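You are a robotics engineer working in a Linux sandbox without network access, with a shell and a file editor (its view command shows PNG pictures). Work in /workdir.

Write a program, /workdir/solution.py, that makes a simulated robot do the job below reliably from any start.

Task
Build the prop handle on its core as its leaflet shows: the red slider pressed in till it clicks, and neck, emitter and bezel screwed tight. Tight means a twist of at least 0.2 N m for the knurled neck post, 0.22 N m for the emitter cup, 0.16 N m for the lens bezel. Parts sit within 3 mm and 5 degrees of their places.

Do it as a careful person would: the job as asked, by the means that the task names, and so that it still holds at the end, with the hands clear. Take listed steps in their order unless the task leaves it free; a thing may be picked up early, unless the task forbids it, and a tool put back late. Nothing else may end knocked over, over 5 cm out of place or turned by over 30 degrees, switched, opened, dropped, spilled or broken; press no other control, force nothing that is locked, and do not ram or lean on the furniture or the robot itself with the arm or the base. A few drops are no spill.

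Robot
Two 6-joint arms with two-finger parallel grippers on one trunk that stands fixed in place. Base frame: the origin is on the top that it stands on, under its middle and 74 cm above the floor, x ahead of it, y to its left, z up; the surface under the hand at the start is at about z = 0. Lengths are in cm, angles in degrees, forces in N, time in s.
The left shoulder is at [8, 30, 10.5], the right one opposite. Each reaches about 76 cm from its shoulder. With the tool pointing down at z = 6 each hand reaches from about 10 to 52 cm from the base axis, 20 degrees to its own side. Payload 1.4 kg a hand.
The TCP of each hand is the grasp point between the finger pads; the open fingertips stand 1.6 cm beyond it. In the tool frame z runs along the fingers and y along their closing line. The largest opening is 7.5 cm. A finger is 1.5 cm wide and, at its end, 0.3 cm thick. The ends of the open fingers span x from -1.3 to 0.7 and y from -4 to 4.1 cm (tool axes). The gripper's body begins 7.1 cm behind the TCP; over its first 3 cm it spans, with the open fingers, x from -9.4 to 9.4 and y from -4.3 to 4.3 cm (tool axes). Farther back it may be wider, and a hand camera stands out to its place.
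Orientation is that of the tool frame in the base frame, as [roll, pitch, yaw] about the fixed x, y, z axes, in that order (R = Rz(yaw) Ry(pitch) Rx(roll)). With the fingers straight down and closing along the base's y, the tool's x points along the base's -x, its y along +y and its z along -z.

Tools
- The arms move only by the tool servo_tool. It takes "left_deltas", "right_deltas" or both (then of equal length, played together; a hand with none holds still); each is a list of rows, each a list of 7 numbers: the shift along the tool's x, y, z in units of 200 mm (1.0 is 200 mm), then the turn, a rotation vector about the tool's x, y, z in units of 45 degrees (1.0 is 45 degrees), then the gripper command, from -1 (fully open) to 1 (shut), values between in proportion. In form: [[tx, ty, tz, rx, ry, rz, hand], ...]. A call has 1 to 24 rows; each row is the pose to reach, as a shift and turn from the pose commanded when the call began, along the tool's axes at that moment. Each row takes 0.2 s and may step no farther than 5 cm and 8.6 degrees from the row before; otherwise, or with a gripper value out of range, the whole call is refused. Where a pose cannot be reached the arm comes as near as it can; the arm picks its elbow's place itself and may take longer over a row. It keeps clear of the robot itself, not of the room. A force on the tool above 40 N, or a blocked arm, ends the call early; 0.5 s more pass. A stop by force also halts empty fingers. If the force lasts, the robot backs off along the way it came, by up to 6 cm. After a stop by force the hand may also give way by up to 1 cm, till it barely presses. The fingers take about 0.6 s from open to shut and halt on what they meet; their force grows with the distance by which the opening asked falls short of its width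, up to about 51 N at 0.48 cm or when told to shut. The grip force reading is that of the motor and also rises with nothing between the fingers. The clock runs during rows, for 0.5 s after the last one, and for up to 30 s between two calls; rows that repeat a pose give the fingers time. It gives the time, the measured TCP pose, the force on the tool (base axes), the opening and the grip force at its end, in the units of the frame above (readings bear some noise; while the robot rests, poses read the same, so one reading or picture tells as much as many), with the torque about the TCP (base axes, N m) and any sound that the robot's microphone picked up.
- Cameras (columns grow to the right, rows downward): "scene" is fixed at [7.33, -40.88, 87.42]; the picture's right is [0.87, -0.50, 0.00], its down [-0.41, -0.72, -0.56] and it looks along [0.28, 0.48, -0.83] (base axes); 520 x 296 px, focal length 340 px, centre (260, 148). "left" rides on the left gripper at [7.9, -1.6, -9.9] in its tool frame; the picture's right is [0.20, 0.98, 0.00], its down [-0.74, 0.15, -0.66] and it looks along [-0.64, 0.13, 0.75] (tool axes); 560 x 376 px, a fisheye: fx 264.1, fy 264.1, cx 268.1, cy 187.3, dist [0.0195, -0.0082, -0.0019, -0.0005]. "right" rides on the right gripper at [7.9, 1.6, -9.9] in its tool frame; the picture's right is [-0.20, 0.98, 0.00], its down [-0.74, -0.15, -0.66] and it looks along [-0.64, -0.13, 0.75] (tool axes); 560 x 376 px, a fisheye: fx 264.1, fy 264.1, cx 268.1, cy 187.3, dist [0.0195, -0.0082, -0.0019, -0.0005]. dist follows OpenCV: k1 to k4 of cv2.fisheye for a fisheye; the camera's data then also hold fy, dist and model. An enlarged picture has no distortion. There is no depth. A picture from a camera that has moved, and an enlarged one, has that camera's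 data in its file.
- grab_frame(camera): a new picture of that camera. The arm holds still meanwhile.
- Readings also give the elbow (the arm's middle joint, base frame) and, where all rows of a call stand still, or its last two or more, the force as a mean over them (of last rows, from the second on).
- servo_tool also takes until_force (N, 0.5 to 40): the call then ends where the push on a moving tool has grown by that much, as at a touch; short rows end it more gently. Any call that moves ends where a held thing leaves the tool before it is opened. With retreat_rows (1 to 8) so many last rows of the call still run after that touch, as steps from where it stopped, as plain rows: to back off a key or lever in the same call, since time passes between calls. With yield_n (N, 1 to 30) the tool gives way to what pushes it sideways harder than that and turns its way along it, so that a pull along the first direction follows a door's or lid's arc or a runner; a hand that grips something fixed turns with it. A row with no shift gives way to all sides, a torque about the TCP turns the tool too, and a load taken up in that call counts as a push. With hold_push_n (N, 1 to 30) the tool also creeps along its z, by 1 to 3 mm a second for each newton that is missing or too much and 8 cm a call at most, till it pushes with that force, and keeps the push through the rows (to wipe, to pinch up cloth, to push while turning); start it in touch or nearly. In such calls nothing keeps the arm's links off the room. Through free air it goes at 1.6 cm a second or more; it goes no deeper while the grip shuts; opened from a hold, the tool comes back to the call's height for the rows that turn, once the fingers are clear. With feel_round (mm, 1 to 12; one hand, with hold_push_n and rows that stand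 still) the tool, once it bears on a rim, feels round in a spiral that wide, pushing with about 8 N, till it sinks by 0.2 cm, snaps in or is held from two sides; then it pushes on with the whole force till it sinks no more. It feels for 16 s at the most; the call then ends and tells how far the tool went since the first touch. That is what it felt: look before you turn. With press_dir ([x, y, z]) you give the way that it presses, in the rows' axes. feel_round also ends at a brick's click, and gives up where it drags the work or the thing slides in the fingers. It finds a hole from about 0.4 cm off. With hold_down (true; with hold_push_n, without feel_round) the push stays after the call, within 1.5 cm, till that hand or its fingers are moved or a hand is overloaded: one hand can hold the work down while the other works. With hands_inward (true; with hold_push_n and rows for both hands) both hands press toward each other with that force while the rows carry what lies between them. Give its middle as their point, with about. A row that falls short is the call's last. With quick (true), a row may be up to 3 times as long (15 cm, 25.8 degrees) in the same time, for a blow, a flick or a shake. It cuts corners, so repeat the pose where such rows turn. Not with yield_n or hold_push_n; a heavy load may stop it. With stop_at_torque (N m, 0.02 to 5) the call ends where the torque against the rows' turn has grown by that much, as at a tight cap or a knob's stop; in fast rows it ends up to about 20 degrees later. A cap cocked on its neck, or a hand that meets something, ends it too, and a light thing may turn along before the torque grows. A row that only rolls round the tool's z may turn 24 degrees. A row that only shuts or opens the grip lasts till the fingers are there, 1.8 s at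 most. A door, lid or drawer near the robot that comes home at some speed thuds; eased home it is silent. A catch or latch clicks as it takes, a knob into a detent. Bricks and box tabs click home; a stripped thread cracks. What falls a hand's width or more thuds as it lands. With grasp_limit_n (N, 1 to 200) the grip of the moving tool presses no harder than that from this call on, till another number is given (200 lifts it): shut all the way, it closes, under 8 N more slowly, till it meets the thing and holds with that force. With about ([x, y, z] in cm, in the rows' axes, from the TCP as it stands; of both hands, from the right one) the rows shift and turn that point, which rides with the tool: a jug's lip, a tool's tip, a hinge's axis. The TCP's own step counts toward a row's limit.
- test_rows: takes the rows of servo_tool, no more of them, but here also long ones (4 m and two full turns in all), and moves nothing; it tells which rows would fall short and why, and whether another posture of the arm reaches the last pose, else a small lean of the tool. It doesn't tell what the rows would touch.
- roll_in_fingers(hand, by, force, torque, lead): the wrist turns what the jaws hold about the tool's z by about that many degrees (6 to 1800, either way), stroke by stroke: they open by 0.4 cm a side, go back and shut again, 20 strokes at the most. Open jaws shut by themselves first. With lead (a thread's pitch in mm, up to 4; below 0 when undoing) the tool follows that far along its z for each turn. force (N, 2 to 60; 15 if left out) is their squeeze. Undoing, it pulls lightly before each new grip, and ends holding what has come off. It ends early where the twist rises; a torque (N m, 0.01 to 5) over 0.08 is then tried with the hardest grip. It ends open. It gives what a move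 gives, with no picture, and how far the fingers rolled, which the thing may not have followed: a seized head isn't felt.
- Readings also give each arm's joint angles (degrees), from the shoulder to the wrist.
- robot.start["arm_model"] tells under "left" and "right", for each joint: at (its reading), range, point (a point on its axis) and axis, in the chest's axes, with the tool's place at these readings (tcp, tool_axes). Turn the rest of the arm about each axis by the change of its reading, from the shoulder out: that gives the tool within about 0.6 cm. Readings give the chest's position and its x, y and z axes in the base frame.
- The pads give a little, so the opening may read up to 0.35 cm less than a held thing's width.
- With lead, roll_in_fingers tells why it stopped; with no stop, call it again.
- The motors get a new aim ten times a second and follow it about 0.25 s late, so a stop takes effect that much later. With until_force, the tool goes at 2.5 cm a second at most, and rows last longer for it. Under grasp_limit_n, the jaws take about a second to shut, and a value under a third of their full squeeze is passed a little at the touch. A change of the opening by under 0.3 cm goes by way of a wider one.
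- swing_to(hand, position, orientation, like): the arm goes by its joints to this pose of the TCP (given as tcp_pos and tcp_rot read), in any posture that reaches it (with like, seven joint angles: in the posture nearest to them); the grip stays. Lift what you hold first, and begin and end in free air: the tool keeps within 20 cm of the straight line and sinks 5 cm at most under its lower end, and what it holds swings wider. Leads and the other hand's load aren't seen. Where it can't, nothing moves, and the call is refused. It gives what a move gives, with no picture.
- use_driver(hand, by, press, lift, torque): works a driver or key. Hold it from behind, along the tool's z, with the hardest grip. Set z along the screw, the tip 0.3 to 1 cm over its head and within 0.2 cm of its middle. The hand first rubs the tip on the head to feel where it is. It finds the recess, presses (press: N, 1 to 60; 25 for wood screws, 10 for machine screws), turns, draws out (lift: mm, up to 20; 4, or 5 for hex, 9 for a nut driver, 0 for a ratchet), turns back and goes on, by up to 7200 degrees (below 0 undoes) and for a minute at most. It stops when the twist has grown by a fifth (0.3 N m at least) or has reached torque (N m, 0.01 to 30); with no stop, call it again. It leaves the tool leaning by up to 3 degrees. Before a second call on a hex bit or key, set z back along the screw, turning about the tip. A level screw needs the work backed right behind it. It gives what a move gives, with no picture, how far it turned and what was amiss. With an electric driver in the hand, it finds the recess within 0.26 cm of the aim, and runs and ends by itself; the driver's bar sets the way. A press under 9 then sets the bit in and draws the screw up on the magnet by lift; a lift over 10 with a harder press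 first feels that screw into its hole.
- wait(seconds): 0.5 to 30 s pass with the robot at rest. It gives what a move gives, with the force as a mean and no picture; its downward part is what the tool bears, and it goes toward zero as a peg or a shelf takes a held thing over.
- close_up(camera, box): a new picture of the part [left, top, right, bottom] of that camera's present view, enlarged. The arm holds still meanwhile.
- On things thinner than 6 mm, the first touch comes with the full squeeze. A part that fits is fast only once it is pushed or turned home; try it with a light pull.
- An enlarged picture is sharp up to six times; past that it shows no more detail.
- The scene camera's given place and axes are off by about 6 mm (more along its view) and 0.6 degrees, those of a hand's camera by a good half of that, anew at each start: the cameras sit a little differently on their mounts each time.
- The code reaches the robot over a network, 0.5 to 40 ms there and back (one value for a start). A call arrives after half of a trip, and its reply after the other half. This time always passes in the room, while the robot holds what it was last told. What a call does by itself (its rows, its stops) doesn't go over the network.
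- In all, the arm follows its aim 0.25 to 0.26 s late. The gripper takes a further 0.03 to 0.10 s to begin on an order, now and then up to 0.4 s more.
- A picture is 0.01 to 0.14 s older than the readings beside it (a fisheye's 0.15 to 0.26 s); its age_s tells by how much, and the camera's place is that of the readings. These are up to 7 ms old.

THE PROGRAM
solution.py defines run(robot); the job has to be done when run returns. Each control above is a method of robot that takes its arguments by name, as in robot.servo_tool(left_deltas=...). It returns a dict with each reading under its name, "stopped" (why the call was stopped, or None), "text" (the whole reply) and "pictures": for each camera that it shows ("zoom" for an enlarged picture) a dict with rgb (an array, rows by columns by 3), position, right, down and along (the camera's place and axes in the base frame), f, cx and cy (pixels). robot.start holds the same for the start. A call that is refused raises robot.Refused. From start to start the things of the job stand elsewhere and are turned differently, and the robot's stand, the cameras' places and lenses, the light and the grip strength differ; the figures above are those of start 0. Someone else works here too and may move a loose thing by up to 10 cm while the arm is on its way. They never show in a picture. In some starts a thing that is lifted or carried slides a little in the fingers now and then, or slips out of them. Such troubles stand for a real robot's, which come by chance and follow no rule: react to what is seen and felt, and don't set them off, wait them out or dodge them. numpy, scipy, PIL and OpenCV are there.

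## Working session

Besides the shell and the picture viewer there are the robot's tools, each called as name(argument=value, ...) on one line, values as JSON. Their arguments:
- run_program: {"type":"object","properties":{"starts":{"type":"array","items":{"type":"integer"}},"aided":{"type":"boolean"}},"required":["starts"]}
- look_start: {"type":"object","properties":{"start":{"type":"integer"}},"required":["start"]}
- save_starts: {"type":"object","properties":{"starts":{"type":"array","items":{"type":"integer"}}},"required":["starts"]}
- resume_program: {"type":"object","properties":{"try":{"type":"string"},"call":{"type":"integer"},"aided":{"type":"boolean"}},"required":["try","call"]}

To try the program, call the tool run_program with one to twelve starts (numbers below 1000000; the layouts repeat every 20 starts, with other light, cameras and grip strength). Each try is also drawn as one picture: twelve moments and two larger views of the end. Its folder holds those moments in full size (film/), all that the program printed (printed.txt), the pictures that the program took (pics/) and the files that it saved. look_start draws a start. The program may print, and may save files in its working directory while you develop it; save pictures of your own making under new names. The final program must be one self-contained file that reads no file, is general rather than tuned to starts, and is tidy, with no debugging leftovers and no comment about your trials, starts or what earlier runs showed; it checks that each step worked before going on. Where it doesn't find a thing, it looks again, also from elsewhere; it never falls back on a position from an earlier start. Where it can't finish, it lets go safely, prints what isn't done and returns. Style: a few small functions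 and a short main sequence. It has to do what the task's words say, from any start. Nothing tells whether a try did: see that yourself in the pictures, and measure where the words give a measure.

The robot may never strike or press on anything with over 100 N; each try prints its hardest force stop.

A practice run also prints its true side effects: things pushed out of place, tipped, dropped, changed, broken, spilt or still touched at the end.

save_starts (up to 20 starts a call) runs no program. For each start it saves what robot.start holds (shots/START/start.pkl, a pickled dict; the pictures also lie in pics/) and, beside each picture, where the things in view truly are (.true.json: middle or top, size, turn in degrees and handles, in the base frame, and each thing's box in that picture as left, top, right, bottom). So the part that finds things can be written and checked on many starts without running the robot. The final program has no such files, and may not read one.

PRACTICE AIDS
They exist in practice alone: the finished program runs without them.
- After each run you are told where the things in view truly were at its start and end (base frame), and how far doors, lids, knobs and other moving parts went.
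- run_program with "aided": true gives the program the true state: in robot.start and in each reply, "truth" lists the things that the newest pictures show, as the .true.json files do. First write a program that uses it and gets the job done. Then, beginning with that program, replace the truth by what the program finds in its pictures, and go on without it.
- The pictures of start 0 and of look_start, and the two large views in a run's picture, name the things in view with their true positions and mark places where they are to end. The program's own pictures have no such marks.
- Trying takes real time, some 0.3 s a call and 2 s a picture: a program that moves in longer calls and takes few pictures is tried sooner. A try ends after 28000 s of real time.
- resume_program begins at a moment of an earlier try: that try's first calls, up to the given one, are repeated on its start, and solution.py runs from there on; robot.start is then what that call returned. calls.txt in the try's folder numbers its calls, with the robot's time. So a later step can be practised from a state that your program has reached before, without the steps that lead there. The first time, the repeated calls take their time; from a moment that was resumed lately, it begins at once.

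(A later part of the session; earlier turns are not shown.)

```bash
cd /workdir && ls && wc -l src/* tools/* exp/e9.py && cat tools/dbg.py && cat exp/e9.py && cat tools/build.sh
```

```text
__pycache__
exp
pics
runs
shots
solution.py
src
start0
tools
v
   221 src/a_geom.py
   185 src/b_vision.py
   264 src/c_arm.py
   178 src/d_kit.py
    65 src/e_plan.py
   318 src/f_job.py
    62 tools/aik.py
    87 tools/base0.py
     3 tools/build.sh
    91 tools/dbg.py
     8 tools/fits.py
    41 tools/kin.py
     1 tools/kk.py
  1322 tools/lib.py
    13 tools/mont.py
    12 tools/off.py
    16 tools/plan.py
    15 tools/plot.py
     8 tools/resume.sh
    12 tools/showlog.py
   157 tools/vis0.py
    24 exp/e9.py
  3103 total

# ======== development hooks
import pickle, time, os
np.set_printoptions(precision=2,suppress=True,linewidth=200)
LOG=[]; NFIT=[0]; TAG=['']; NCALL=[0]
def draw(view,bodies,blockers=(),col=(255,0,255),im=None,scale=1):
    if im is None: im=cv2.resize(view.rgb,None,fx=scale,fy=scale,interpolation=cv2.INTER_CUBIC)
    for u in outline(view,bodies,blockers,5/scale)[1]: cv2.circle(im,tuple(np.round(((u+.5)*scale-.5)*16).astype(int)),10,col,-1,shift=4)
    return im
def slim(v):
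    w=copy.copy(v); w.rgb=cv2.imencode('.png',v.rgb)[1]; w.tones=w.gradients=None; return w.__dict__
def bslim(bs): return [(b.name,b.T.copy()) for b in bs]
_init=Fit.__init__
def _fit(self,views,bodies,origin,C,blockers=(),*a,**k):
    t=time.process_time(); _init(self,views,bodies,origin,C,blockers,*a,**k)
    if OFFLINE: return
    os.makedirs('fits',exist_ok=True); n=NFIT[0]; NFIT[0]+=1
    ims=[draw(v,self.moved(self.x),blockers) for v in views]; h=max(i.shape[0] for i in ims)
    im=np.hstack([np.pad(i if i.shape[0]==296 else i[::-1,::-1],((0,h-i.shape[0]),(0,0),(0,0))) for i in ims])[...,::-1].copy()
    name=bodies[0].name if len(bodies)==1 else f'{len(bodies)} bodies'
    cv2.putText(im,f'{n} c{NCALL[0]} {TAG[0]} {name} s={self.score:.2f}',(3,14),0,.5,(0,255,255),1); cv2.imwrite(f'fits/{n:03d}.jpg',im)
    pickle.dump(dict(views=[slim(v) for v in views],bodies=bslim(bodies),origin=origin,C=C,blockers=bslim(blockers),x=self.x,score=self.score),open(f'fits/{n:03d}.pkl','wb'))
    TRACE(f'fit {n} {name} s={self.score:.2f} x={self.x[:3]} {np.degrees(self.x[3:])} cpu {time.process_time()-t:.1f}')
Fit.__init__=_fit
OFFLINE=False
def TRACE(*a):
    with open('trace.txt','a') as f: print(f'[{NCALL[0]}]',*a,file=f)
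def say(*a): print(*a); TRACE(*a)
class Spy:
    def __init__(s,robot): s.robot=robot; s.start=robot.start; s.Refused=robot.Refused; s.last=robot.start; s.truth={}
    def __getattr__(s,k):
        f=getattr(s.robot,k)
        def g(**kw):
            NCALL[0]+=1; r=f(**kw)
            if r.get('truth'): s.truth=r['truth']
            if 'time' in r and 'left_tcp_pos' in r:
                s.last=r; n='left' if 'left_deltas' in kw or kw.get('hand')=='left' else 'right'
                extra=[l for l in r['text'].split('\n') if not l.startswith(('left_','right_','time','chest')) and 'joints allow' not in l]
                TRACE(k,n[0],len(kw.get(n+'_deltas',())),{a:b for a,b in kw.items() if 'deltas' not in a} or '','t',r['time'],'p',r[n+'_tcp_pos'],'F',r[n+'_contact_force'],'M',r[n+'_moment'],'gap',r[n+'_finger_gap'],r[n+'_finger_force'],'|',r['stopped'] or '',' '.join(extra)[:400])
            return r
        return g
def save(): pickle.dump(LOG,open('log.pkl','wb'))
import base64,zlib
def truth(robot,name,near):
    ts=robot.truth; ts=ts['things'] if isinstance(ts,dict) and 'things' in ts else ts
    ts=[t for t in ts if name.split()[0] in t['name'] and not (name=='lens' and 'bezel' in t['name'])]
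    if ts: t=min(ts,key=lambda t:np.linalg.norm(np.array(t['centre'])-near)); return (t['centre'],t['yaw'],t['tilt'])
def wrap(cls,name,after=None,before=None):
    f=getattr(cls,name)
    def g(self,*a,**k):
        b=before(self,*a,**k) if before else None
        t=time.process_time(); r=f(self,*a,**k)
        if after: after(self,r,b,time.process_time()-t,*a,**k)
        return r
    setattr(cls,name,g)
def _meas(w,r,b,dt,arm,point,doubt):
    P=arm.T@arm.load.T; x=twist_between(b,P); tr=truth(w.robot,arm.load.name,point)
    TRACE('MEASURE',arm.load.name,'seen',r,'change',x[:3],np.degrees(x[3:]),'at',P[:3,3]-w.kit.stack[0].p,'tilt',round(angle(P[:3,2],UP),1),tr or '')
wrap(Workshop,'measure',_meas,lambda w,arm,*a:arm.T@arm.load.T)
wrap(Workshop,'choose',lambda w,r,b,dt,part,*a:TRACE('CHOOSE',part.name,r[0].name,'heading',round(heading_of(part.T@r[1])),'lean',round(180-angle(r[1][:3,2],UP)),'cpu',round(dt,1)))
wrap(Workshop,'travel',lambda w,r,b,dt,arm,goal,**k:TRACE('TRAVEL',arm.name,goal[:3,3],round(heading_of(goal)),'cpu',round(dt,1)))
wrap(Workshop,'lead_down',lambda w,r,b,dt,arm,seat,*a:TRACE('DOWN',arm.load.name,(arm.T@arm.load.T)[:3,3]-seat[:3,3],a))
wrap(Workshop,'check_seat',lambda w,r,b,dt,arm,part:TRACE('SEAT',part.name,round(r,1),truth(w.robot,part.name,part.p) or ''))
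def things(w,eye,point,keys,r=7):
    eye.look(point,r); ts=w.robot.truth; ts=ts['things'] if isinstance(ts,dict) and 'things' in ts else ts
    TRACE('TRUTH',[(t['name'],t['centre'],t['yaw'],t['tilt']) for t in ts if any(k in t['name'] for k in keys)])
_rec=recognise
def recognise(view,name,spot,kit,blockers):
    global OFFLINE
    was,OFFLINE=OFFLINE,True; t=time.process_time(); p=_rec(view,name,spot,kit,blockers); OFFLINE=was
    if not was:
        os.makedirs('rec',exist_ok=True); pickle.dump(dict(view=slim(view),name=name,spot=spot,K=kit.board.p[:2],parts=bslim(kit.parts),stack=bslim(kit.stack)),open(f'rec/{NCALL[0]:04d}.pkl','wb'))
        cv2.imwrite(f'rec/{NCALL[0]:04d}.jpg',draw(view,[p] if p else [body('peg',spot-2*UP)],blockers)[::-1,::-1,::-1])
        TRACE('RECOGNISE',name,spot,p and (p.middle,round(angle(p.T[:3,2],UP))),'cpu',round(time.process_time()-t,1))
    return p
wrap(Arm,'servo',lambda a,r,b,dt,commands,**k:LOG.append(dict(n=NCALL[0],side=a.side,cmd=inverse(commands[-1],a.side),q=a.q,F=a.force,M=a.moment,stopped=r['stopped'],opt=k,T=a.T,gap=a.gap)))
def dump(w,extra=None):
    B=lambda bs:[(b.name,b.T) for b in bs]
    d=dict(K=w.kit.board.p[:2],parts=B(w.kit.parts),stack=B(w.kit.stack),n=NCALL[0],extra=extra,kit={k:v for k,v in w.kit.__dict__.items() if k not in('parts','stack','holder','board','fittings','room')},arms=[])
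    for a in w.arms:
        e={k:v for k,v in a.__dict__.items() if k not in('robot','fisheye','model','load')}
        e['fish']={k:v for k,v in a.fisheye.__dict__.items() if k not in('rgb','tones','gradients')}; e['model']=a.model.__dict__; e['load']=a.load and (a.load.name,a.load.T); d['arms'].append(e)
    os.makedirs('ck',exist_ok=True); pickle.dump(d,open(f'ck/{NCALL[0]:04d}_{extra}.pkl','wb'))
def undump(robot,ds):
    d=min(ds,key=lambda d:sum(np.linalg.norm(e['reading'][:3,3]-robot.start[e['name']+'_tcp_pos']) for e in d['arms']))
    w=Workshop.__new__(Workshop); w.robot=robot; w.kit=Kit(d['K']); B=lambda l:[Body(n,SHAPES[n],T) for n,T in l]
    w.kit.parts,w.kit.stack=B(d['parts']),B(d['stack']); w.kit.__dict__.update(d['kit']); NCALL[0]=d['n']; w.arms=[]
    for e in d['arms']:
        a=Arm.__new__(Arm); a.heard=''; a.__dict__.update(e); a.robot=robot; a.fisheye=View.__new__(View); a.fisheye.__dict__.update(e['fish'])
        a.model=Calibration.__new__(Calibration); a.model.__dict__.update(e['model']); a.load=e['load'] and B([e['load']])[0]; w.arms.append(a)
    return w
def run(robot):
    robot=Spy(robot); w=Workshop(robot); core=w.kit.stack[0]
    wrap(Arm,'press',lambda a,r,b,dt,T,f:(TRACE('PRESS',f,(a.T@a.load.T)[:3,3]-(T@a.load.T)[:3,3],a.force,a.heard),things(w,w.other(a),core.p+16*UP,('slider','housing'))))
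    wrap(Workshop,'tighten',lambda w,r,b,dt,a,*k:TRACE('TIGHT',r,k[-1]))
    done=[]
    try:
        for a in w.arms: w.calibrate(a)
        try: w.search(['lamp','lens','bezel'])
        except Trouble as e: say('TROUBLE',e)
        for i,(name,z) in enumerate(LEAFLET):
            TAG[0]=name; dump(w,i)
            for attempt in range(2):
                try:
                    if not any(p.name==name for p in w.kit.parts): w.search([name])
                    w.mount(name,z); break
                except Trouble as e:
                    say('TROUBLE',name,e)
                    if w.kit.stack[-1].name==name: break
                    if attempt or any(a.load for a in w.arms): raise
            done.append(name)
        for a in w.arms: w.park(a)
    except Trouble as e: pass
    say('done',len(done)); save()
    r=robot.grab_frame(camera='scene')
#!/bin/bash
# usage: build.sh [experiment.py]
cd /workdir; cat src/*.py tools/dbg.py > tools/lib.py; cat tools/lib.py $1 > solution.py; python3 -m py_compile solution.py
```

```bash
cd /workdir && cat src/a_geom.py src/b_vision.py
```

```text
"""Builds the prop handle on its core, as its leaflet shows.

The hands' cameras are fitted to the kit, which also calibrates the arms. Every part is then measured in
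the fingers against its seat, from two sides, before it goes on. Units: cm, degrees, N (twists: radians).
"""
import copy
from functools import lru_cache

import cv2
import numpy as np
from scipy.spatial import ConvexHull
from scipy.spatial.distance import cdist
from scipy.spatial.transform import Rotation

UP = np.array([0., 0., 1.])


class Trouble(Exception):
    """A step has not worked."""


# ---------------------------------------------------------------- poses

def unit(v):
    return v / (np.linalg.norm(v, axis=-1, keepdims=True) + 1e-12)


def rotv(v):
    return Rotation.from_rotvec(v).as_matrix()


def rot(axis, degrees):
    """Rotation about the x (0), y (1) or z (2) axis."""
    c, s, i, j = np.cos(np.radians(degrees)), np.sin(np.radians(degrees)), (axis + 1) % 3, (axis + 2) % 3
    R = np.eye(3)
    R[i, i], R[i, j], R[j, i], R[j, j] = c, -s, s, c
    return R


def pose(p=(0, 0, 0), R=np.eye(3)):
    T = np.eye(4)
    T[:3, :3], T[:3, 3] = R, p
    return T


def inv(T):
    return pose(-T[:3, 3] @ T[:3, :3], T[:3, :3].T)


def apply(T, points):
    return np.asarray(points, float) @ T[:3, :3].T + T[:3, 3]


def raised(T, dz):
    return pose(dz * UP) @ T


def twist(x, origin):
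    """The motion that turns by x[3:] about origin and shifts by x[:3]."""
    R = rotv(x[3:])
    return pose(origin + x[:3] - R @ origin, R)


def twist_between(A, B, origin=None):
    """The twist about origin (A's own, if none is given) that carries pose A to pose B."""
    D, origin = B @ inv(A), A[:3, 3] if origin is None else origin
    return np.r_[apply(D, origin) - origin, Rotation.from_matrix(D[:3, :3]).as_rotvec()]


def angle(u, v):
    return np.degrees(np.arccos(np.clip(unit(u) @ unit(v), -1, 1)))


def wrapped(degrees):
    return (degrees + 180) % 360 - 180


def spread(shift, turn):
    """Covariance of a twist, from standard deviations in cm and degrees."""
    return np.diag(np.r_[np.ones(3) * shift, np.ones(3) * np.radians(turn)] ** 2 + 1e-10)


# ---------------------------------------------------------------- shapes

class Lathe:
    """A solid of revolution about z. Its profile of (radius, height) runs from the foot outward and up."""
    CELL = .02

    def __init__(self, *profile):
        self.profile = np.array(profile, float)
        self.steps = np.diff(self.profile, axis=0)
        self.lengths, self.normals = np.linalg.norm(self.steps, axis=1), unit(self.steps)[:, ::-1] * [1, -1]
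        self.radius, self.top = self.profile.max(0)
        self.foot = self.profile[:, 1].min()
        self.middle, self.extent = (self.foot + self.top) / 2 * UP, np.hypot(self.radius, (self.top - self.foot) / 2)
        cells = np.round((self.profile - [0, self.foot - .1]) / self.CELL).astype(np.int32)
        self.mask = cv2.erode(cv2.fillPoly(np.zeros(cells.max(0)[::-1] + 6, np.uint8), [cells], 1), np.ones((3, 3)))

    def edges(self, eye, step, fine):
        """Points (step apart) and tangents of the rims and flanks, without details smaller than fine."""
        points, tangents = [np.zeros((0, 3))], [np.zeros((0, 3))]
        for i, (r, z) in enumerate(self.profile[1:-1]):
            a = np.linspace(0, 2 * np.pi, max(8, int(2 * np.pi * r / step)), endpoint=False)
            out = np.c_[np.cos(a), np.sin(a)]
            facing = np.c_[out @ eye[:2] - r, np.full(len(a), eye[2] - z)] @ self.normals[i:i + 2].T > 0
            crease = self.lengths[i + 1] > fine and self.normals[i] @ self.normals[i + 1] < .8
            out = out[facing.any(1) if crease else facing[:, 0] != facing[:, 1]]
            points.append(np.c_[r * out, np.full(len(out), z)])
            tangents.append(np.c_[-out[:, 1], out[:, 0], np.zeros(len(out))])
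        for i in np.flatnonzero((self.normals[:, 0] > .1) & (self.lengths > fine)):
            (r, z), (nr, nz), n = self.profile[i], self.normals[i], max(1, int(self.lengths[i] / step))
            cosine = (nr * r + nz * (z - eye[2])) / (nr * np.hypot(*eye[:2]) + 1e-9)
            rz = np.linspace(*self.profile[i:i + 2], 2 * n + 1)[1::2]
            for sign in (-1, 1) if abs(cosine) < 1 else ():
                a = np.arctan2(eye[1], eye[0]) + sign * np.arccos(cosine)
                points.append(np.c_[rz[:, 0] * np.cos(a), rz[:, 0] * np.sin(a), rz[:, 1]])
                tangents.append(np.tile([-nz * np.cos(a), -nz * np.sin(a), nr], (n, 1)))
        return np.concatenate(points), np.concatenate(tangents)

    def hides(self, points, eye):
        d = unit(eye - points)
        a, b = (d[:, :2] ** 2).sum(1) + 1e-9, (points[:, :2] * d[:, :2]).sum(1)
        root = np.sqrt(np.maximum(b * b - a * ((points[:, :2] ** 2).sum(1) - self.radius ** 2), 0))
        ends = np.sort(([self.foot, self.top] - points[:, 2:]) / (d[:, 2:] + 1e-9), axis=1)
        near = np.maximum(np.maximum((-b - root) / a, ends[:, 0]), .05)
        far = np.minimum(np.minimum((-b + root) / a, ends[:, 1]), np.linalg.norm(eye - points, axis=1))
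        hidden = far > near
        q = points[hidden, None] + d[hidden, None] * np.linspace(near[hidden], far[hidden], 24).T[..., None]
        hidden[hidden] = self.holds(q).any(1)
        return hidden

    def holds(self, points):
        cells = np.stack([points[..., 2] - self.foot + .1, np.hypot(points[..., 0], points[..., 1])], -1) / self.CELL
        cells = np.clip(np.round(cells).astype(int), 0, np.array(self.mask.shape) - 1)
        return self.mask[cells[..., 0], cells[..., 1]] > 0

    def distance(self, points):
        offsets = np.c_[np.hypot(points[:, 0], points[:, 1]), points[:, 2]][:, None] - self.profile[:-1]
        along = ((offsets * self.steps).sum(2) / self.lengths ** 2).clip(0, 1)
        return np.linalg.norm(offsets - along[..., None] * self.steps, axis=2).min(1) * np.where(self.holds(points), -1, 1)


class Hull:
    """The convex solid round some corners. A hollow one only shows its edges and hides nothing."""

    def __init__(self, corners, hollow=False):
        self.corners, self.hollow = np.array(corners, float), hollow
        hull = ConvexHull(self.corners)
        self.planes, self.top = hull.equations, self.corners[:, 2].max()
        self.middle = self.corners.mean(0)
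        self.extent = np.linalg.norm(self.corners - self.middle, axis=1).max()
        self.creases = [(f, g, np.delete(hull.simplices[f], k)) for f, others in enumerate(hull.neighbors)
                        for k, g in enumerate(others) if f < g and self.planes[f, :3] @ self.planes[g, :3] < .9999]

    def edges(self, eye, step, fine):
        points, tangents = [np.zeros((0, 3))], [np.zeros((0, 3))]
        facing = self.planes[:, :3] @ eye + self.planes[:, 3] > 0
        for f, g, ends in self.creases:
            if facing[f] != facing[g] or facing[f] and self.planes[f, :3] @ self.planes[g, :3] < .6:
                a, b = self.corners[ends]
                n = max(1, int(np.linalg.norm(b - a) / step))
                points.append(np.linspace(a, b, 2 * n + 1)[1::2])
                tangents.append(np.tile(unit(b - a), (n, 1)))
        return np.concatenate(points), np.concatenate(tangents)

    def hides(self, points, eye):
        depth = -(points @ self.planes[:, :3].T + self.planes[:, 3]) - .01
        rate = (eye - points) @ self.planes[:, :3].T + 1e-12
        near = np.where(rate < 0, depth / rate, 0).max(1).clip(0)
        return (np.where(rate > 0, depth / rate, 1).min(1).clip(None, 1) > near) & (not self.hollow)

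    def distance(self, points):
        return (points @ self.planes[:, :3].T + self.planes[:, 3]).max(-1)


def block(xs, ys, zs, hollow=False):
    return Hull([(x, y, z) for x in xs for y in ys for z in zs], hollow)


class Body:
    """Some shapes at a pose."""

    def __init__(self, name, shapes, T):
        self.name, self.shapes, self.T, self.height = name, shapes, T, max(shape.top for shape in shapes)

    @property
    def p(self):
        return self.T[:3, 3]

    @property
    def middle(self):
        return apply(self.T, self.height / 2 * UP)

    def at(self, T):
        return Body(self.name, self.shapes, T)

    def clearance(self, spheres, limit):
        """The least distance from spheres (rows of x, y, z, radius), if it is under limit."""
        local = (spheres[:, :3] - self.p) @ self.T[:3, :3]
        for shape in self.shapes:
            near = np.linalg.norm(local - shape.middle, axis=1) - spheres[:, 3] < shape.extent + limit
            if near.any():
                limit = min(limit, (shape.distance(local[near]) - spheres[near, 3]).min())
        return limit


class Spheres:
    """An obstacle made of spheres."""

    def __init__(self, spheres):
        self.spheres, self.T, self.shapes = spheres, np.eye(4), [self]

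    def hides(self, points, eye):
        offsets = self.spheres[:, :3] - eye
        along = np.clip(unit(points - eye) @ offsets.T, 0, np.linalg.norm(points - eye, axis=1)[:, None])
        return ((offsets ** 2).sum(1) - along ** 2 < self.spheres[:, 3] ** 2).any(1)

    def clearance(self, spheres, limit):
        return min(limit, (cdist(spheres[:, :3], self.spheres[:, :3]) - spheres[:, 3:] - self.spheres[:, 3]).min())


# ---------------------------------------------------------------- fitting shapes to pictures

class View:
    """A picture, its camera's pose T and its colour gradients."""

    def __init__(self, picture, T=None):
        axes = np.array([picture[k] for k in ('right', 'down', 'along')]).T
        self.T = pose(picture['position'], Rotation.from_matrix(axes).as_matrix()) if T is None else T
        self.rgb, self.f, self.dist = picture['rgb'], picture['f'], picture.get('dist')
        self.centre, self.size = np.array([picture['cx'], picture['cy']]) - .5, np.array(self.rgb.shape[1::-1])
        self.tones = np.sqrt(self.rgb.astype(np.float32) / 255 + .02)
        self.gradients = self.slopes(self.tones, .8 if self.dist is not None else 1.2)

    @staticmethod
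    def slopes(tones, blur):
        smooth = cv2.GaussianBlur(tones, (0, 0), blur)
        return cv2.Sobel(smooth, cv2.CV_32F, 1, 0) / 8, cv2.Sobel(smooth, cv2.CV_32F, 0, 1) / 8

    def edge_field(self, shrink):
        """Edge strength times cosine and sine of twice the edge's direction, in a smaller picture."""
        gx, gy = self.slopes(cv2.resize(self.tones, None, fx=1 / shrink, fy=1 / shrink, interpolation=cv2.INTER_AREA), .8)
        xx, yy, xy = (gx * gx).sum(2), (gy * gy).sum(2), (gx * gy).sum(2)
        return np.dstack([xx - yy, 2 * xy]) / (xx + yy + .012 ** 2)[..., None]

    @property
    def eye(self):
        return self.T[:3, 3]

    def bend(self, t):
        return 1 + sum(k * t ** (2 * i + 2) for i, k in enumerate(self.dist))

    def project(self, points):
        v = (np.asarray(points, float) - self.eye) @ self.T[:3, :3]
        if self.dist is None:
            return v[..., :2] / np.maximum(v[..., 2:], 1e-3) * self.f + self.centre
        t = np.arctan2(np.linalg.norm(v[..., :2], axis=-1, keepdims=True), v[..., 2:]).clip(0, 1.6)
        return unit(v[..., :2]) * t * self.bend(t) * self.f + self.centre

    def ray(self, pixels):
        d = (np.asarray(pixels, float) - self.centre) / self.f
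        if self.dist is None:
            return unit(np.concatenate([d, np.ones_like(d[..., :1])], -1)) @ self.T[:3, :3].T
        t = r = np.linalg.norm(d, axis=-1, keepdims=True)
        for _ in range(6):
            t = r / self.bend(t)
        return np.concatenate([unit(d) * np.sin(t), np.cos(t)], -1) @ self.T[:3, :3].T

    def shows(self, points, margin=4):
        u = self.project(points)
        inside = ((u > margin) & (u < self.size - margin)).all(-1)
        return inside if self.dist is None else inside & (np.linalg.norm(u - self.centre, axis=-1) < 1.05 * self.f)


def sample(image, pixels):
    grid = pixels.reshape(-1, pixels.shape[-2], 2).astype(np.float32)
    return cv2.remap(image, grid[..., 0], grid[..., 1], cv2.INTER_LINEAR).reshape(*pixels.shape[:-1], -1)


def unhidden(view, points, bodies):
    keep = view.shows(points)
    for body in bodies:
        local = inv(body.T)
        for shape in body.shapes:
            keep[keep] = ~shape.hides(apply(local, points[keep]), apply(local, view.eye))
    return keep


def outline(view, bodies, blockers=(), spacing=3):
    """The bodies' visible edges: points, pixels, normals in the picture, and the index of the body."""
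    rows = [np.zeros((0, 7))]
    for i, body in enumerate(bodies):
        eye = apply(inv(body.T), view.eye)
        pixel = np.linalg.norm(eye - [0, 0, np.clip(eye[2], 0, body.height)]) / view.f
        for shape in body.shapes:
            points, tangents = shape.edges(eye, spacing * pixel, 5 * pixel)
            rows.append(np.c_[apply(body.T, points), tangents @ body.T[:3, :3].T, np.full(len(points), i)])
    rows = np.concatenate(rows)
    rows = rows[unhidden(view, rows[:, :3], [*bodies, *blockers])]
    pixels = view.project(rows[:, :3])
    along = unit(view.project(rows[:, :3] + .01 * rows[:, 3:6]) - pixels)
    return rows[:, :3], pixels, along[:, ::-1] * [-1, 1], rows[:, 6].astype(int)


def nearest_edges(view, pixels, normals, reach):
    """How far along each normal the picture has an edge, and how clear it is (0 to 1)."""
    steps = np.arange(-reach - .5, reach + .51, .5)
    gx, gy = (sample(g, pixels[:, None] + normals[:, None] * steps[:, None]) for g in view.gradients)
    nx, ny = normals[:, None, :1], normals[:, None, 1:]
    across, along = np.linalg.norm(gx * nx + gy * ny, axis=-1), np.linalg.norm(gx * ny - gy * nx, axis=-1)
    middle = across[:, 1:-1]
    peak = (middle >= across[:, :-2]) & (middle > across[:, 2:]) & (middle > 1.5 * along[:, 1:-1])
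    i, j = np.arange(len(pixels)), (peak * middle / (middle + .015) * np.exp(-(steps[1:-1] / reach) ** 2)).argmax(1)
    a, b, c = across[i, j], across[i, j + 1], across[i, j + 2]
    return steps[j + 1] + peak[i, j] * .25 * (a - c) / np.minimum(a - 2 * b + c, -1e-9), peak[i, j] * b * b / (b * b + .01 ** 2)


class Fit:
    """The twist x about origin, of prior covariance C, that lays some bodies on their edges in some views.

    It gives the motion, what the edges tell about x (information), and the share found (score) of all edge points (count).
    """

    def __init__(self, views, bodies, origin, C, blockers=(), guesses=3):
        self.views, self.bodies, self.origin, self.C, self.blockers = views, bodies, origin, C, blockers
        self.stiffness = np.linalg.inv(C)
        starts, reach = self.search(guesses)
        trials = [self.refine(x, (reach, reach * .7, reach * .5), 6) for x in starts]
        best = max(trials, key=lambda trial: trial[2] - .002 * trial[0] @ self.stiffness @ trial[0])
        self.x, self.information, self.score, self.count = self.refine(best[0], (max(3, reach / 2), 3, 2.5), 3)
        self.motion = twist(self.x, origin)

    def moved(self, x):
        return [body.at(twist(x, self.origin) @ body.T) for body in self.bodies]

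    def shift_maps(self, view, root):
        """For each body in a view: its middle, the picture's shrink, and how well it matches at each shift."""
        points, pixels, normals, index = outline(view, self.bodies, self.blockers)
        if len(points) < 12:
            return []
        strays = [view.project(apply(twist(x, self.origin), points)) - pixels for x in root.T]
        stray = 3 * np.sqrt(np.square(strays).sum(0)).max(1).mean()
        shrink = int(np.clip(np.ceil(max(stray / 45, view.f / np.linalg.norm(points - view.eye, axis=1).mean() / 25)), 1, 5))
        span = int(np.clip(stray / shrink, 4, 60))
        field = cv2.GaussianBlur(view.edge_field(shrink), (0, 0), 1.)
        field = np.pad(field.transpose(2, 0, 1), ((0, 0), (span, span + 1), (span, span + 1)))
        cells = np.round((pixels + .5) / shrink - .5).astype(int)
        weights = np.c_[normals[:, 0] ** 2 - normals[:, 1] ** 2, 2 * normals[:, 0] * normals[:, 1]].astype(np.float32)
        maps = []
        for i in np.flatnonzero(np.bincount(index) > 8):
            own = np.flatnonzero(index == i)[::shrink]
            total = sum(a * field[0, y:y + 2 * span + 1, x:x + 2 * span + 1] + b * field[1, y:y + 2 * span + 1, x:x + 2 * span + 1]
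                        for (x, y), (a, b) in zip(cells[own], weights[own]))
            maps.append((view, points[own].mean(0), shrink, (total / (len(own) + 8)).clip(0) ** 2))
        return maps

    def search(self, guesses):
        """A random search over the prior that narrows step by step; gives some distinct good twists."""
        root, random = np.linalg.cholesky(self.C), np.random.default_rng(0)
        maps = [m for view in self.views for m in self.shift_maps(view, root)]
        if not maps:
            return [np.zeros(6)], 4
        z = random.normal(size=(8000, 6)) * 1.3
        widest = max(len(m[3]) for m in maps) / 90
        for k, slack in enumerate((7, 5, 3, 2, 1, 1, 0)):
            slack, x, shifts = int(slack * widest + .5), z @ root.T, []
            turns, score = rotv(x[:, 3:]), -.004 * (z ** 2).sum(1) * np.sqrt(len(maps))
            for view, middle, shrink, match in maps:
                shifts.append((view.project(turns @ (middle - self.origin) + self.origin + x[:, :3]) - view.project(middle)) / shrink)
                match = cv2.GaussianBlur(cv2.dilate(match, np.ones((2 * slack + 1,) * 2)), (0, 0), .3 + slack / 2)
                score += sample(match, shifts[-1][None] + len(match) // 2)[0, :, 0]
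            order = np.argsort(-score)[:200]
            x, shifts = x[order], np.concatenate(shifts, 1)[order]
            z = np.r_[z[order], np.repeat(z[order], 15, 0) + random.normal(size=(3000, 6)) * .4 * .72 ** k]
        chosen = []
        for i in range(len(x)):
            if len(chosen) < guesses and all(np.abs(shifts[i] - shifts[j]).max() > 3 for j in chosen):
                chosen.append(i)
        return x[chosen], 2 + 2 * max(m[2] for m in maps)

    def refine(self, x, reaches, spacing):
        """Robust least squares on the distances to the nearest edges."""
        for reach in reaches:
            rows = [np.zeros((0, 8))]
            for view in self.views:
                points, pixels, normals, _ = outline(view, self.moved(x), self.blockers, spacing)
                if len(points):
                    g = np.stack([((view.project(points + 1e-3 * e) - pixels) * normals).sum(1) for e in np.eye(3)], 1) / 1e-3
                    lever = np.cross(points - self.origin - x[:3], g)
                    rows.append(np.column_stack([g, lever, *nearest_edges(view, pixels, normals, max(reach, 2))]))
            rows = np.concatenate(rows)
            J, offset, clear, step = rows[:, :6], rows[:, 6], rows[:, 7], np.zeros(6)
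            for _ in range(5):
                weight = clear / (1 + ((offset - J @ step) / (max(reach, 2) / 3)) ** 2) ** 2 * spacing / 12
                information = J.T @ (J * weight[:, None])
                step = np.linalg.solve(information + self.stiffness, J.T @ (weight * offset) - self.stiffness @ x)
            x = x + step
        return x, information, (clear * (np.abs(offset - J @ step) < 1.2)).sum() / (len(J) + 5), len(J)

    def update(self, x, C, J, noise):
        """A Kalman step on a state x of covariance C, of which this fit has seen J times the error."""
        own = np.linalg.inv(self.information + 1e-3 * self.stiffness)
        gain = C @ J.T @ np.linalg.inv(J @ C @ J.T + noise + own)
        return x + gain @ (self.x + own @ self.stiffness @ self.x), C - gain @ J @ C
```

```bash
cd /workdir && cat src/c_arm.py
```

```text
# ---------------------------------------------------------------- the arms

LIMITS = np.array([[-148, -88, 2, -88, 2, -118], [173, 118, 175, 88, 178, 118]], float)
SHOULDER, UPPER_ARM, FOREARM, WRIST, HAND = (6, 30, 10.5), 26.4, (24.5, 0, 6), 7.39, (4.4, 0, 16.64)
MASSES, STIFFNESS = np.array([1.5, 1., .45, .4, .7]), np.radians([80, 80, 80, 20, 10, 10])  # kg; N m a degree
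OPEN = 7.5


def leaning(heading, lean):
    """The hand's orientation with its fingers leaning away from straight down, toward heading."""
    return rot(2, heading) @ rot(1, 180 - lean)


def forward(q, side):
    """The TCP's pose, and a point and the axis of each joint."""
    turret = rot(2, -side * q[0])
    base = np.array(SHOULDER) * [1, side, 1]
    shoulder = base + turret @ [2, 0, 0]
    elbow = shoulder + turret @ rot(1, q[1]) @ [0, 0, UPPER_ARM]
    knuckle = elbow + turret @ rot(1, q[1] + q[2] - 90) @ FOREARM
    pitched = turret @ rot(1, q[1] + q[2] + q[3] - 90)
    wrist = knuckle + pitched @ [WRIST, 0, 0]
    R = pitched @ rot(2, side * (q[4] - 90)) @ rot(0, -side * q[5]) @ rot(1, 90)
    axes = [-side * UP, turret[:, 1], turret[:, 1], turret[:, 1], side * pitched[:, 2], -side * R[:, 2]]
    return pose(wrist + R @ HAND, R), np.array([base, shoulder, elbow, knuckle, wrist, wrist]), np.array(axes)


def inverse(T, side):
    """The joint angles for a pose of the TCP; far beyond the limits where the arm is too short."""
    w = T[:3, 3] - T[:3, :3] @ HAND - np.array(SHOULDER) * [1, side, 1]
    azimuth = np.degrees(np.arctan2(w[1], w[0]))
    R = rot(2, -azimuth) @ T[:3, :3]
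    pitch = wrapped(np.degrees(np.arctan2(-R[2, 2], R[0, 2])) - 90) + 90
    yaw = np.degrees(np.arcsin(np.clip(R[1, 2], -1, 1)))
    roll = (rot(1, pitch) @ rot(2, yaw)).T @ R[:, 1]
    x, _, z = rot(2, -azimuth) @ w - [2, 0, 0] - rot(1, pitch) @ [WRIST, 0, 0]
    forearm = np.linalg.norm(FOREARM)
    cosine = (x * x + z * z - UPPER_ARM ** 2 - forearm ** 2) / (2 * UPPER_ARM * forearm)
    if abs(cosine) > 1:
        return np.full(6, 999.)
    bend = np.arccos(cosine)
    q2 = np.degrees(np.arctan2(x, z) - np.arctan2(forearm * np.sin(bend), UPPER_ARM + forearm * np.cos(bend)))
    q3 = np.degrees(bend + np.arctan2(FOREARM[2], FOREARM[0]))
    return np.array([-side * azimuth, q2, q3, pitch - q2 - q3 + 90, 90 + side * yaw,
                     -side * np.degrees(np.arctan2(roll[2], roll[1]))])


def gravity(q, side):
    """The torque of the arm's weight on each joint."""
    T, points, axes = forward(q, side)
    masses = [*(points[1:4] + points[2:5]) / 2, points[4] + 2 * T[:3, 2], apply(T, [-3.5, 0, -9])]
    levers = (np.array(masses)[None] - points[:, None]) * (np.triu(np.ones((6, 5)), -1) * MASSES)[..., None]
    return -.0981 * (np.cross(levers.sum(1), UP) * axes).sum(1)


class Calibration:
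    """A Kalman filter on how an arm differs from its readings.

    Its state: each joint's offset, sag under load and play, the camera's seat, and the kit's place from the arm.
    """
    MEAN = np.r_[np.zeros(6), 0, .05, .1, .55, .65, .3, .1, .07, .07, .07, .04, .04, np.zeros(12)]
    SIGMA = np.r_[1.5, 2, 2, 2, 2, 2.5, .001, .03, .04, .15, .3, .1, np.full(6, .04),
                  .35, .35, .35, np.radians([.35, .35, .35]), 1.2, 1.2, .2, np.radians([.2, .5, .01])]
    REST = np.array([.06, .06, .06, .12, .12, .15])

    def __init__(self, side, lens):
        self.side, self.lens, self.x, self.C = side, lens, self.MEAN.copy(), np.diag(self.SIGMA ** 2)

    def error(self, q, play, x):
        return x[:6] + x[6:12] * gravity(q, self.side) - x[12:18] * play

    def stand(self, x):
        return twist(x[24:], np.array(SHOULDER) * [1, self.side, 1])

    def tool(self, q, play, x=None):
        x = self.x if x is None else x
        return self.stand(x) @ forward(q + self.error(q, play, x), self.side)[0]

    def seat(self, x=None):
        """The camera's displacement on the hand."""
        return twist((self.x if x is None else x)[18:24], self.lens)

    def aim(self, T, play):
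        """The joint angles to ask for, so that the TCP truly comes to T."""
        q = inverse(inv(self.stand(self.x)) @ T, self.side)
        return q - self.error(q - self.x[:6], play, self.x)

    def camera_errors(self, q, play):
        """How the camera's twist depends on the state, and the covariance of what the state leaves unexplained."""
        def camera(x):
            return self.tool(q, play, x) @ self.seat(x) @ pose(self.lens)
        here = camera(self.x)
        J = np.array([twist_between(here, camera(self.x + 1e-4 * e)) / 1e-4 for e in np.eye(len(self.x))]).T
        return J, J[:, :6] * self.REST ** 2 @ J[:, :6].T + spread(.04, .08)

    def learn(self, J, rest, fit):
        """Takes in a fit of bodies to a view: the camera is off by the opposite twist."""
        self.x, self.C = fit.update(self.x, self.C, -J, rest)


@lru_cache(None)
def finger(sign):
    """A finger's shapes, with the tip of its pad at y = 0: a thin wedge and the rib behind it."""
    wedge = [(.66, 0, 1.6), (-.65, 0, 1.6), (.66, .29, 1.6), (-.65, .29, 1.6),
             (.66, .23, -6), (-6.9, .23, -6), (.66, 1.6, -6), (-6.9, .6, -6)]
    rib = [(.66, .04, .6), (-1.3, .04, .6), (.66, .23, -6), (-6.5, .23, -6), (.66, 2.77, -6), (-6.5, 2.3, -6)]
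    return [Hull(np.array(corners) * [1, sign, 1]) for corners in (wedge, rib)]


@lru_cache(None)
def hand_spheres(side):
    """Spheres (x, y, z, radius) that cover the shut hand, and how far each moves with the opening."""
    rows = [(x, y, -8, 2.3, 0) for x in (-1.3, -4.4, -7.4) for y in (-2.6, 0, 2.6)] + [(-4.4, 0, z, 3.6, 0) for z in (-12, -16.6)]
    rows += [(7.9, -1.6 * side, -9.9, 1.9, 0)] + [(x, -.2 * x * side, -11.5 + .15 * x, 1.3, 0) for x in (1, 3, 5)]
    for z in (1.6, 1.1, .5, -.2, -1, -2, -3.3, -4.6, -6):
        back = (1.6 - z) / 7.6
        for x in np.linspace(.66, -.65 - 6.25 * back, 3 + int(4 * back)):
            for y in (.23 * back, max(.29 + 1.31 * back, .29 - .414 * z)):
                rows += [(x, sign * y, z, .3 * back, sign / 2) for sign in (-1, 1)]
    return np.array(rows)


class Arm:
    """One arm. Poses are true ones, in the frame of the kit as the cameras see it."""

    def __init__(self, robot, name):
        self.robot, self.name, self.side = robot, name, 1 if name == 'left' else -1
        self.opening, self.play, self.load, self.watching, self.heard = OPEN, np.zeros(6), None, None, ''
        self.read(robot.start)
        self.commanded = self.reading
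        self.fisheye = View(robot.start['pictures'][name])
        self.mount = inv(self.reading) @ self.fisheye.T
        self.model = Calibration(self.side, self.mount[:3, 3])

    def read(self, reply):
        R = Rotation.from_euler('xyz', reply[self.name + '_tcp_rot'], degrees=True).as_matrix()
        self.reading = pose(reply[self.name + '_tcp_pos'], R)
        self.q, self.gap = inverse(self.reading, self.side), reply[self.name + '_finger_gap']
        self.force, self.moment = np.array(reply[self.name + '_contact_force']), np.array(reply[self.name + '_moment'])

    @property
    def T(self):
        return self.model.tool(self.q, self.play)

    @property
    def target(self):
        return self.model.tool(inverse(self.commanded, self.side), self.play)

    def room(self, T):
        """How many degrees the joint that is nearest to a limit has left at this pose."""
        q = self.model.aim(T, 0)
        return min((q - LIMITS[0]).min(), (LIMITS[1] - q).min(), q[2] - 25)

    def spheres(self, T, gap, load=None):
        """Spheres that cover upper arm (4), forearm (5) and hand at a pose, and the load: a body at its pose in the hand."""
        hand, joints = hand_spheres(self.side), forward(self.model.aim(T, 0), self.side)[1]
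        rows = [np.c_[np.linspace(joints[1], joints[2], 4, endpoint=False), (7.5, 5, 5, 5)],
                np.c_[np.linspace(joints[2], joints[3], 5), np.full(5, 4.5)],
                np.c_[apply(T, hand[:, :3] + np.outer(hand[:, 4], (0, gap, 0))), hand[:, 3]]]
        rows += [[[*apply(T @ load.T, shape.middle), shape.extent]] for shape in (load.shapes[:2] if load else ())]
        return np.concatenate(rows)

    def clearance(self, T, gap, obstacles, load=None, limit=2.):
        """How far the arm keeps from the obstacles and from itself, if that is under limit."""
        upper_arm, spheres = np.split(self.spheres(T, gap, load), [4])
        limit = Spheres(upper_arm).clearance(spheres[5:], limit)
        for obstacle in obstacles:
            limit = obstacle.clearance(spheres, limit)
            if limit < -.5:
                break
        return limit

    def servo(self, commands, free=True, **options):
        """Plays poses as the motors read them. In free air, the next move makes up for what this one fell short."""
        for first in range(0, len(commands), 24):
            batch = commands[first:first + 24]
            steps = [twist_between(np.eye(4), inv(self.commanded) @ T) for T in batch]
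            rows = [[*map(float, x[:3] / 20), *map(float, np.degrees(x[3:]) / 45), 1 - 2 * self.opening / OPEN] for x in steps]
            reply = self.robot.servo_tool(**{self.name + '_deltas': rows}, **options)
            reply['stopped'] = reply['stopped'] or ('out of reach' if 'out of reach' in reply['text'] else None)
            before = self.q
            self.read(reply)
            self.heard += reply['text'].partition('heard:')[2].partition('\n')[0]
            for change in np.diff([before, *([self.q] if reply['stopped'] else [inverse(T, self.side) for T in batch])], axis=0):
                self.play = np.clip(self.play + change / .7, -1, 1)
            self.commanded = self.reading if reply['stopped'] else batch[-1]
            if reply['stopped']:
                break
        if free:
            self.commanded = twist(.6 * twist_between(self.commanded, self.reading), self.commanded[:3, 3]) @ self.commanded
        return reply

    def command(self, T):
        return forward(self.model.aim(T, self.play), self.side)[0]

    def follow(self, poses, step=4., turn=7., rest=0, **options):
        """Moves through poses along straight lines, in rows of at most step cm and turn degrees."""
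        commands, here = [], self.target
        for T in poses:
            x = twist_between(here, T)
            n = int(np.ceil(max(np.linalg.norm(x[:3]) / step, np.degrees(np.linalg.norm(x[3:])) / turn, 1e-3)))
            commands += [self.command(twist(x * k / n, here[:3, 3]) @ here) for k in range(1, n + 1)]
            here = T
        return self.servo(commands + commands[-1:] * rest, **options)

    def settle(self, T, tolerance=.06):
        """Goes to a pose nearby, till the readings agree with it."""
        for _ in range(4):
            self.follow([T], step=1.5, rest=1)
            if np.linalg.norm(self.T[:3, 3] - T[:3, 3]) < tolerance:
                break

    def press(self, T, force):
        """Presses straight down at a pose: the command lies as far off as the soft joints give way."""
        q = self.model.aim(T, self.play)
        _, points, axes = forward(q, self.side)
        torques = (np.cross(T[:3, 3] - points, -force * UP) * axes).sum(1) / 100
        self.servo([forward(q + torques * (1 / STIFFNESS + self.model.x[6:12]), self.side)[0]] * 3, free=False)

    def grip(self, opening, **options):
        self.opening = float(np.clip(opening, 0, OPEN))
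        return self.servo([self.commanded], free=False, **options)

    def rest(self):
        """Stands still for so long that a picture shows the present pose."""
        self.servo([self.commanded] * 2, free=False)

    def fingers(self, T=None, gap=None):
        T, gap = self.T if T is None else T, self.gap if gap is None else gap
        return [Body('finger', finger(sign), T @ pose((0, sign * gap / 2, 0))) for sign in (-1, 1)]

    def look(self, point=None, radius=0.):
        """A view from the hand's camera: the whole of it, or enlarged to radius cm round a point."""
        seated = self.T @ self.model.seat()
        if point is None:
            return View(self.robot.grab_frame(camera=self.name)['pictures'][self.name], seated @ self.mount)
        self.fisheye.T = seated @ self.mount
        half = np.clip(self.fisheye.f * np.arctan2(radius, np.linalg.norm(point - self.fisheye.eye)), 36, 180)
        middle = np.clip(self.fisheye.project(point), half, self.fisheye.size - half)
        box = [int(v) for v in (*(middle - half), *(middle + half))]
        return View(self.robot.close_up(camera=self.name, box=box)['pictures']['zoom'], seated @ self.mount)

    def register(self, view, bodies, blockers=(), enough=.4, doubt=.03):
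        """Fits a view to bodies whose places are known within doubt, and learns from it. Gives the fit if it is good."""
        J, rest = self.model.camera_errors(self.q, self.play)
        rest = rest + spread(doubt, doubt)
        fit = Fit([view], bodies, view.eye, J @ self.model.C @ J.T + rest, blockers)
        if fit.score < enough:
            return None
        self.model.learn(J, rest, fit)
        view.T = inv(fit.motion) @ view.T
        return fit

    def find_fingers(self):
        """Learns the camera's seat from where it sees the open fingers."""
        view = self.look(apply(self.T, [0, 0, 0]), 5.5)
        view.T = inv(self.T) @ view.T
        J, rest = np.eye(len(self.model.x))[18:24], spread(.02, .3)
        fit = Fit([view], self.fingers(np.eye(4)), view.eye, J @ self.model.C @ J.T)
        if fit.score > .3:
            self.model.learn(J, rest, fit)
        return fit.score > .3
```

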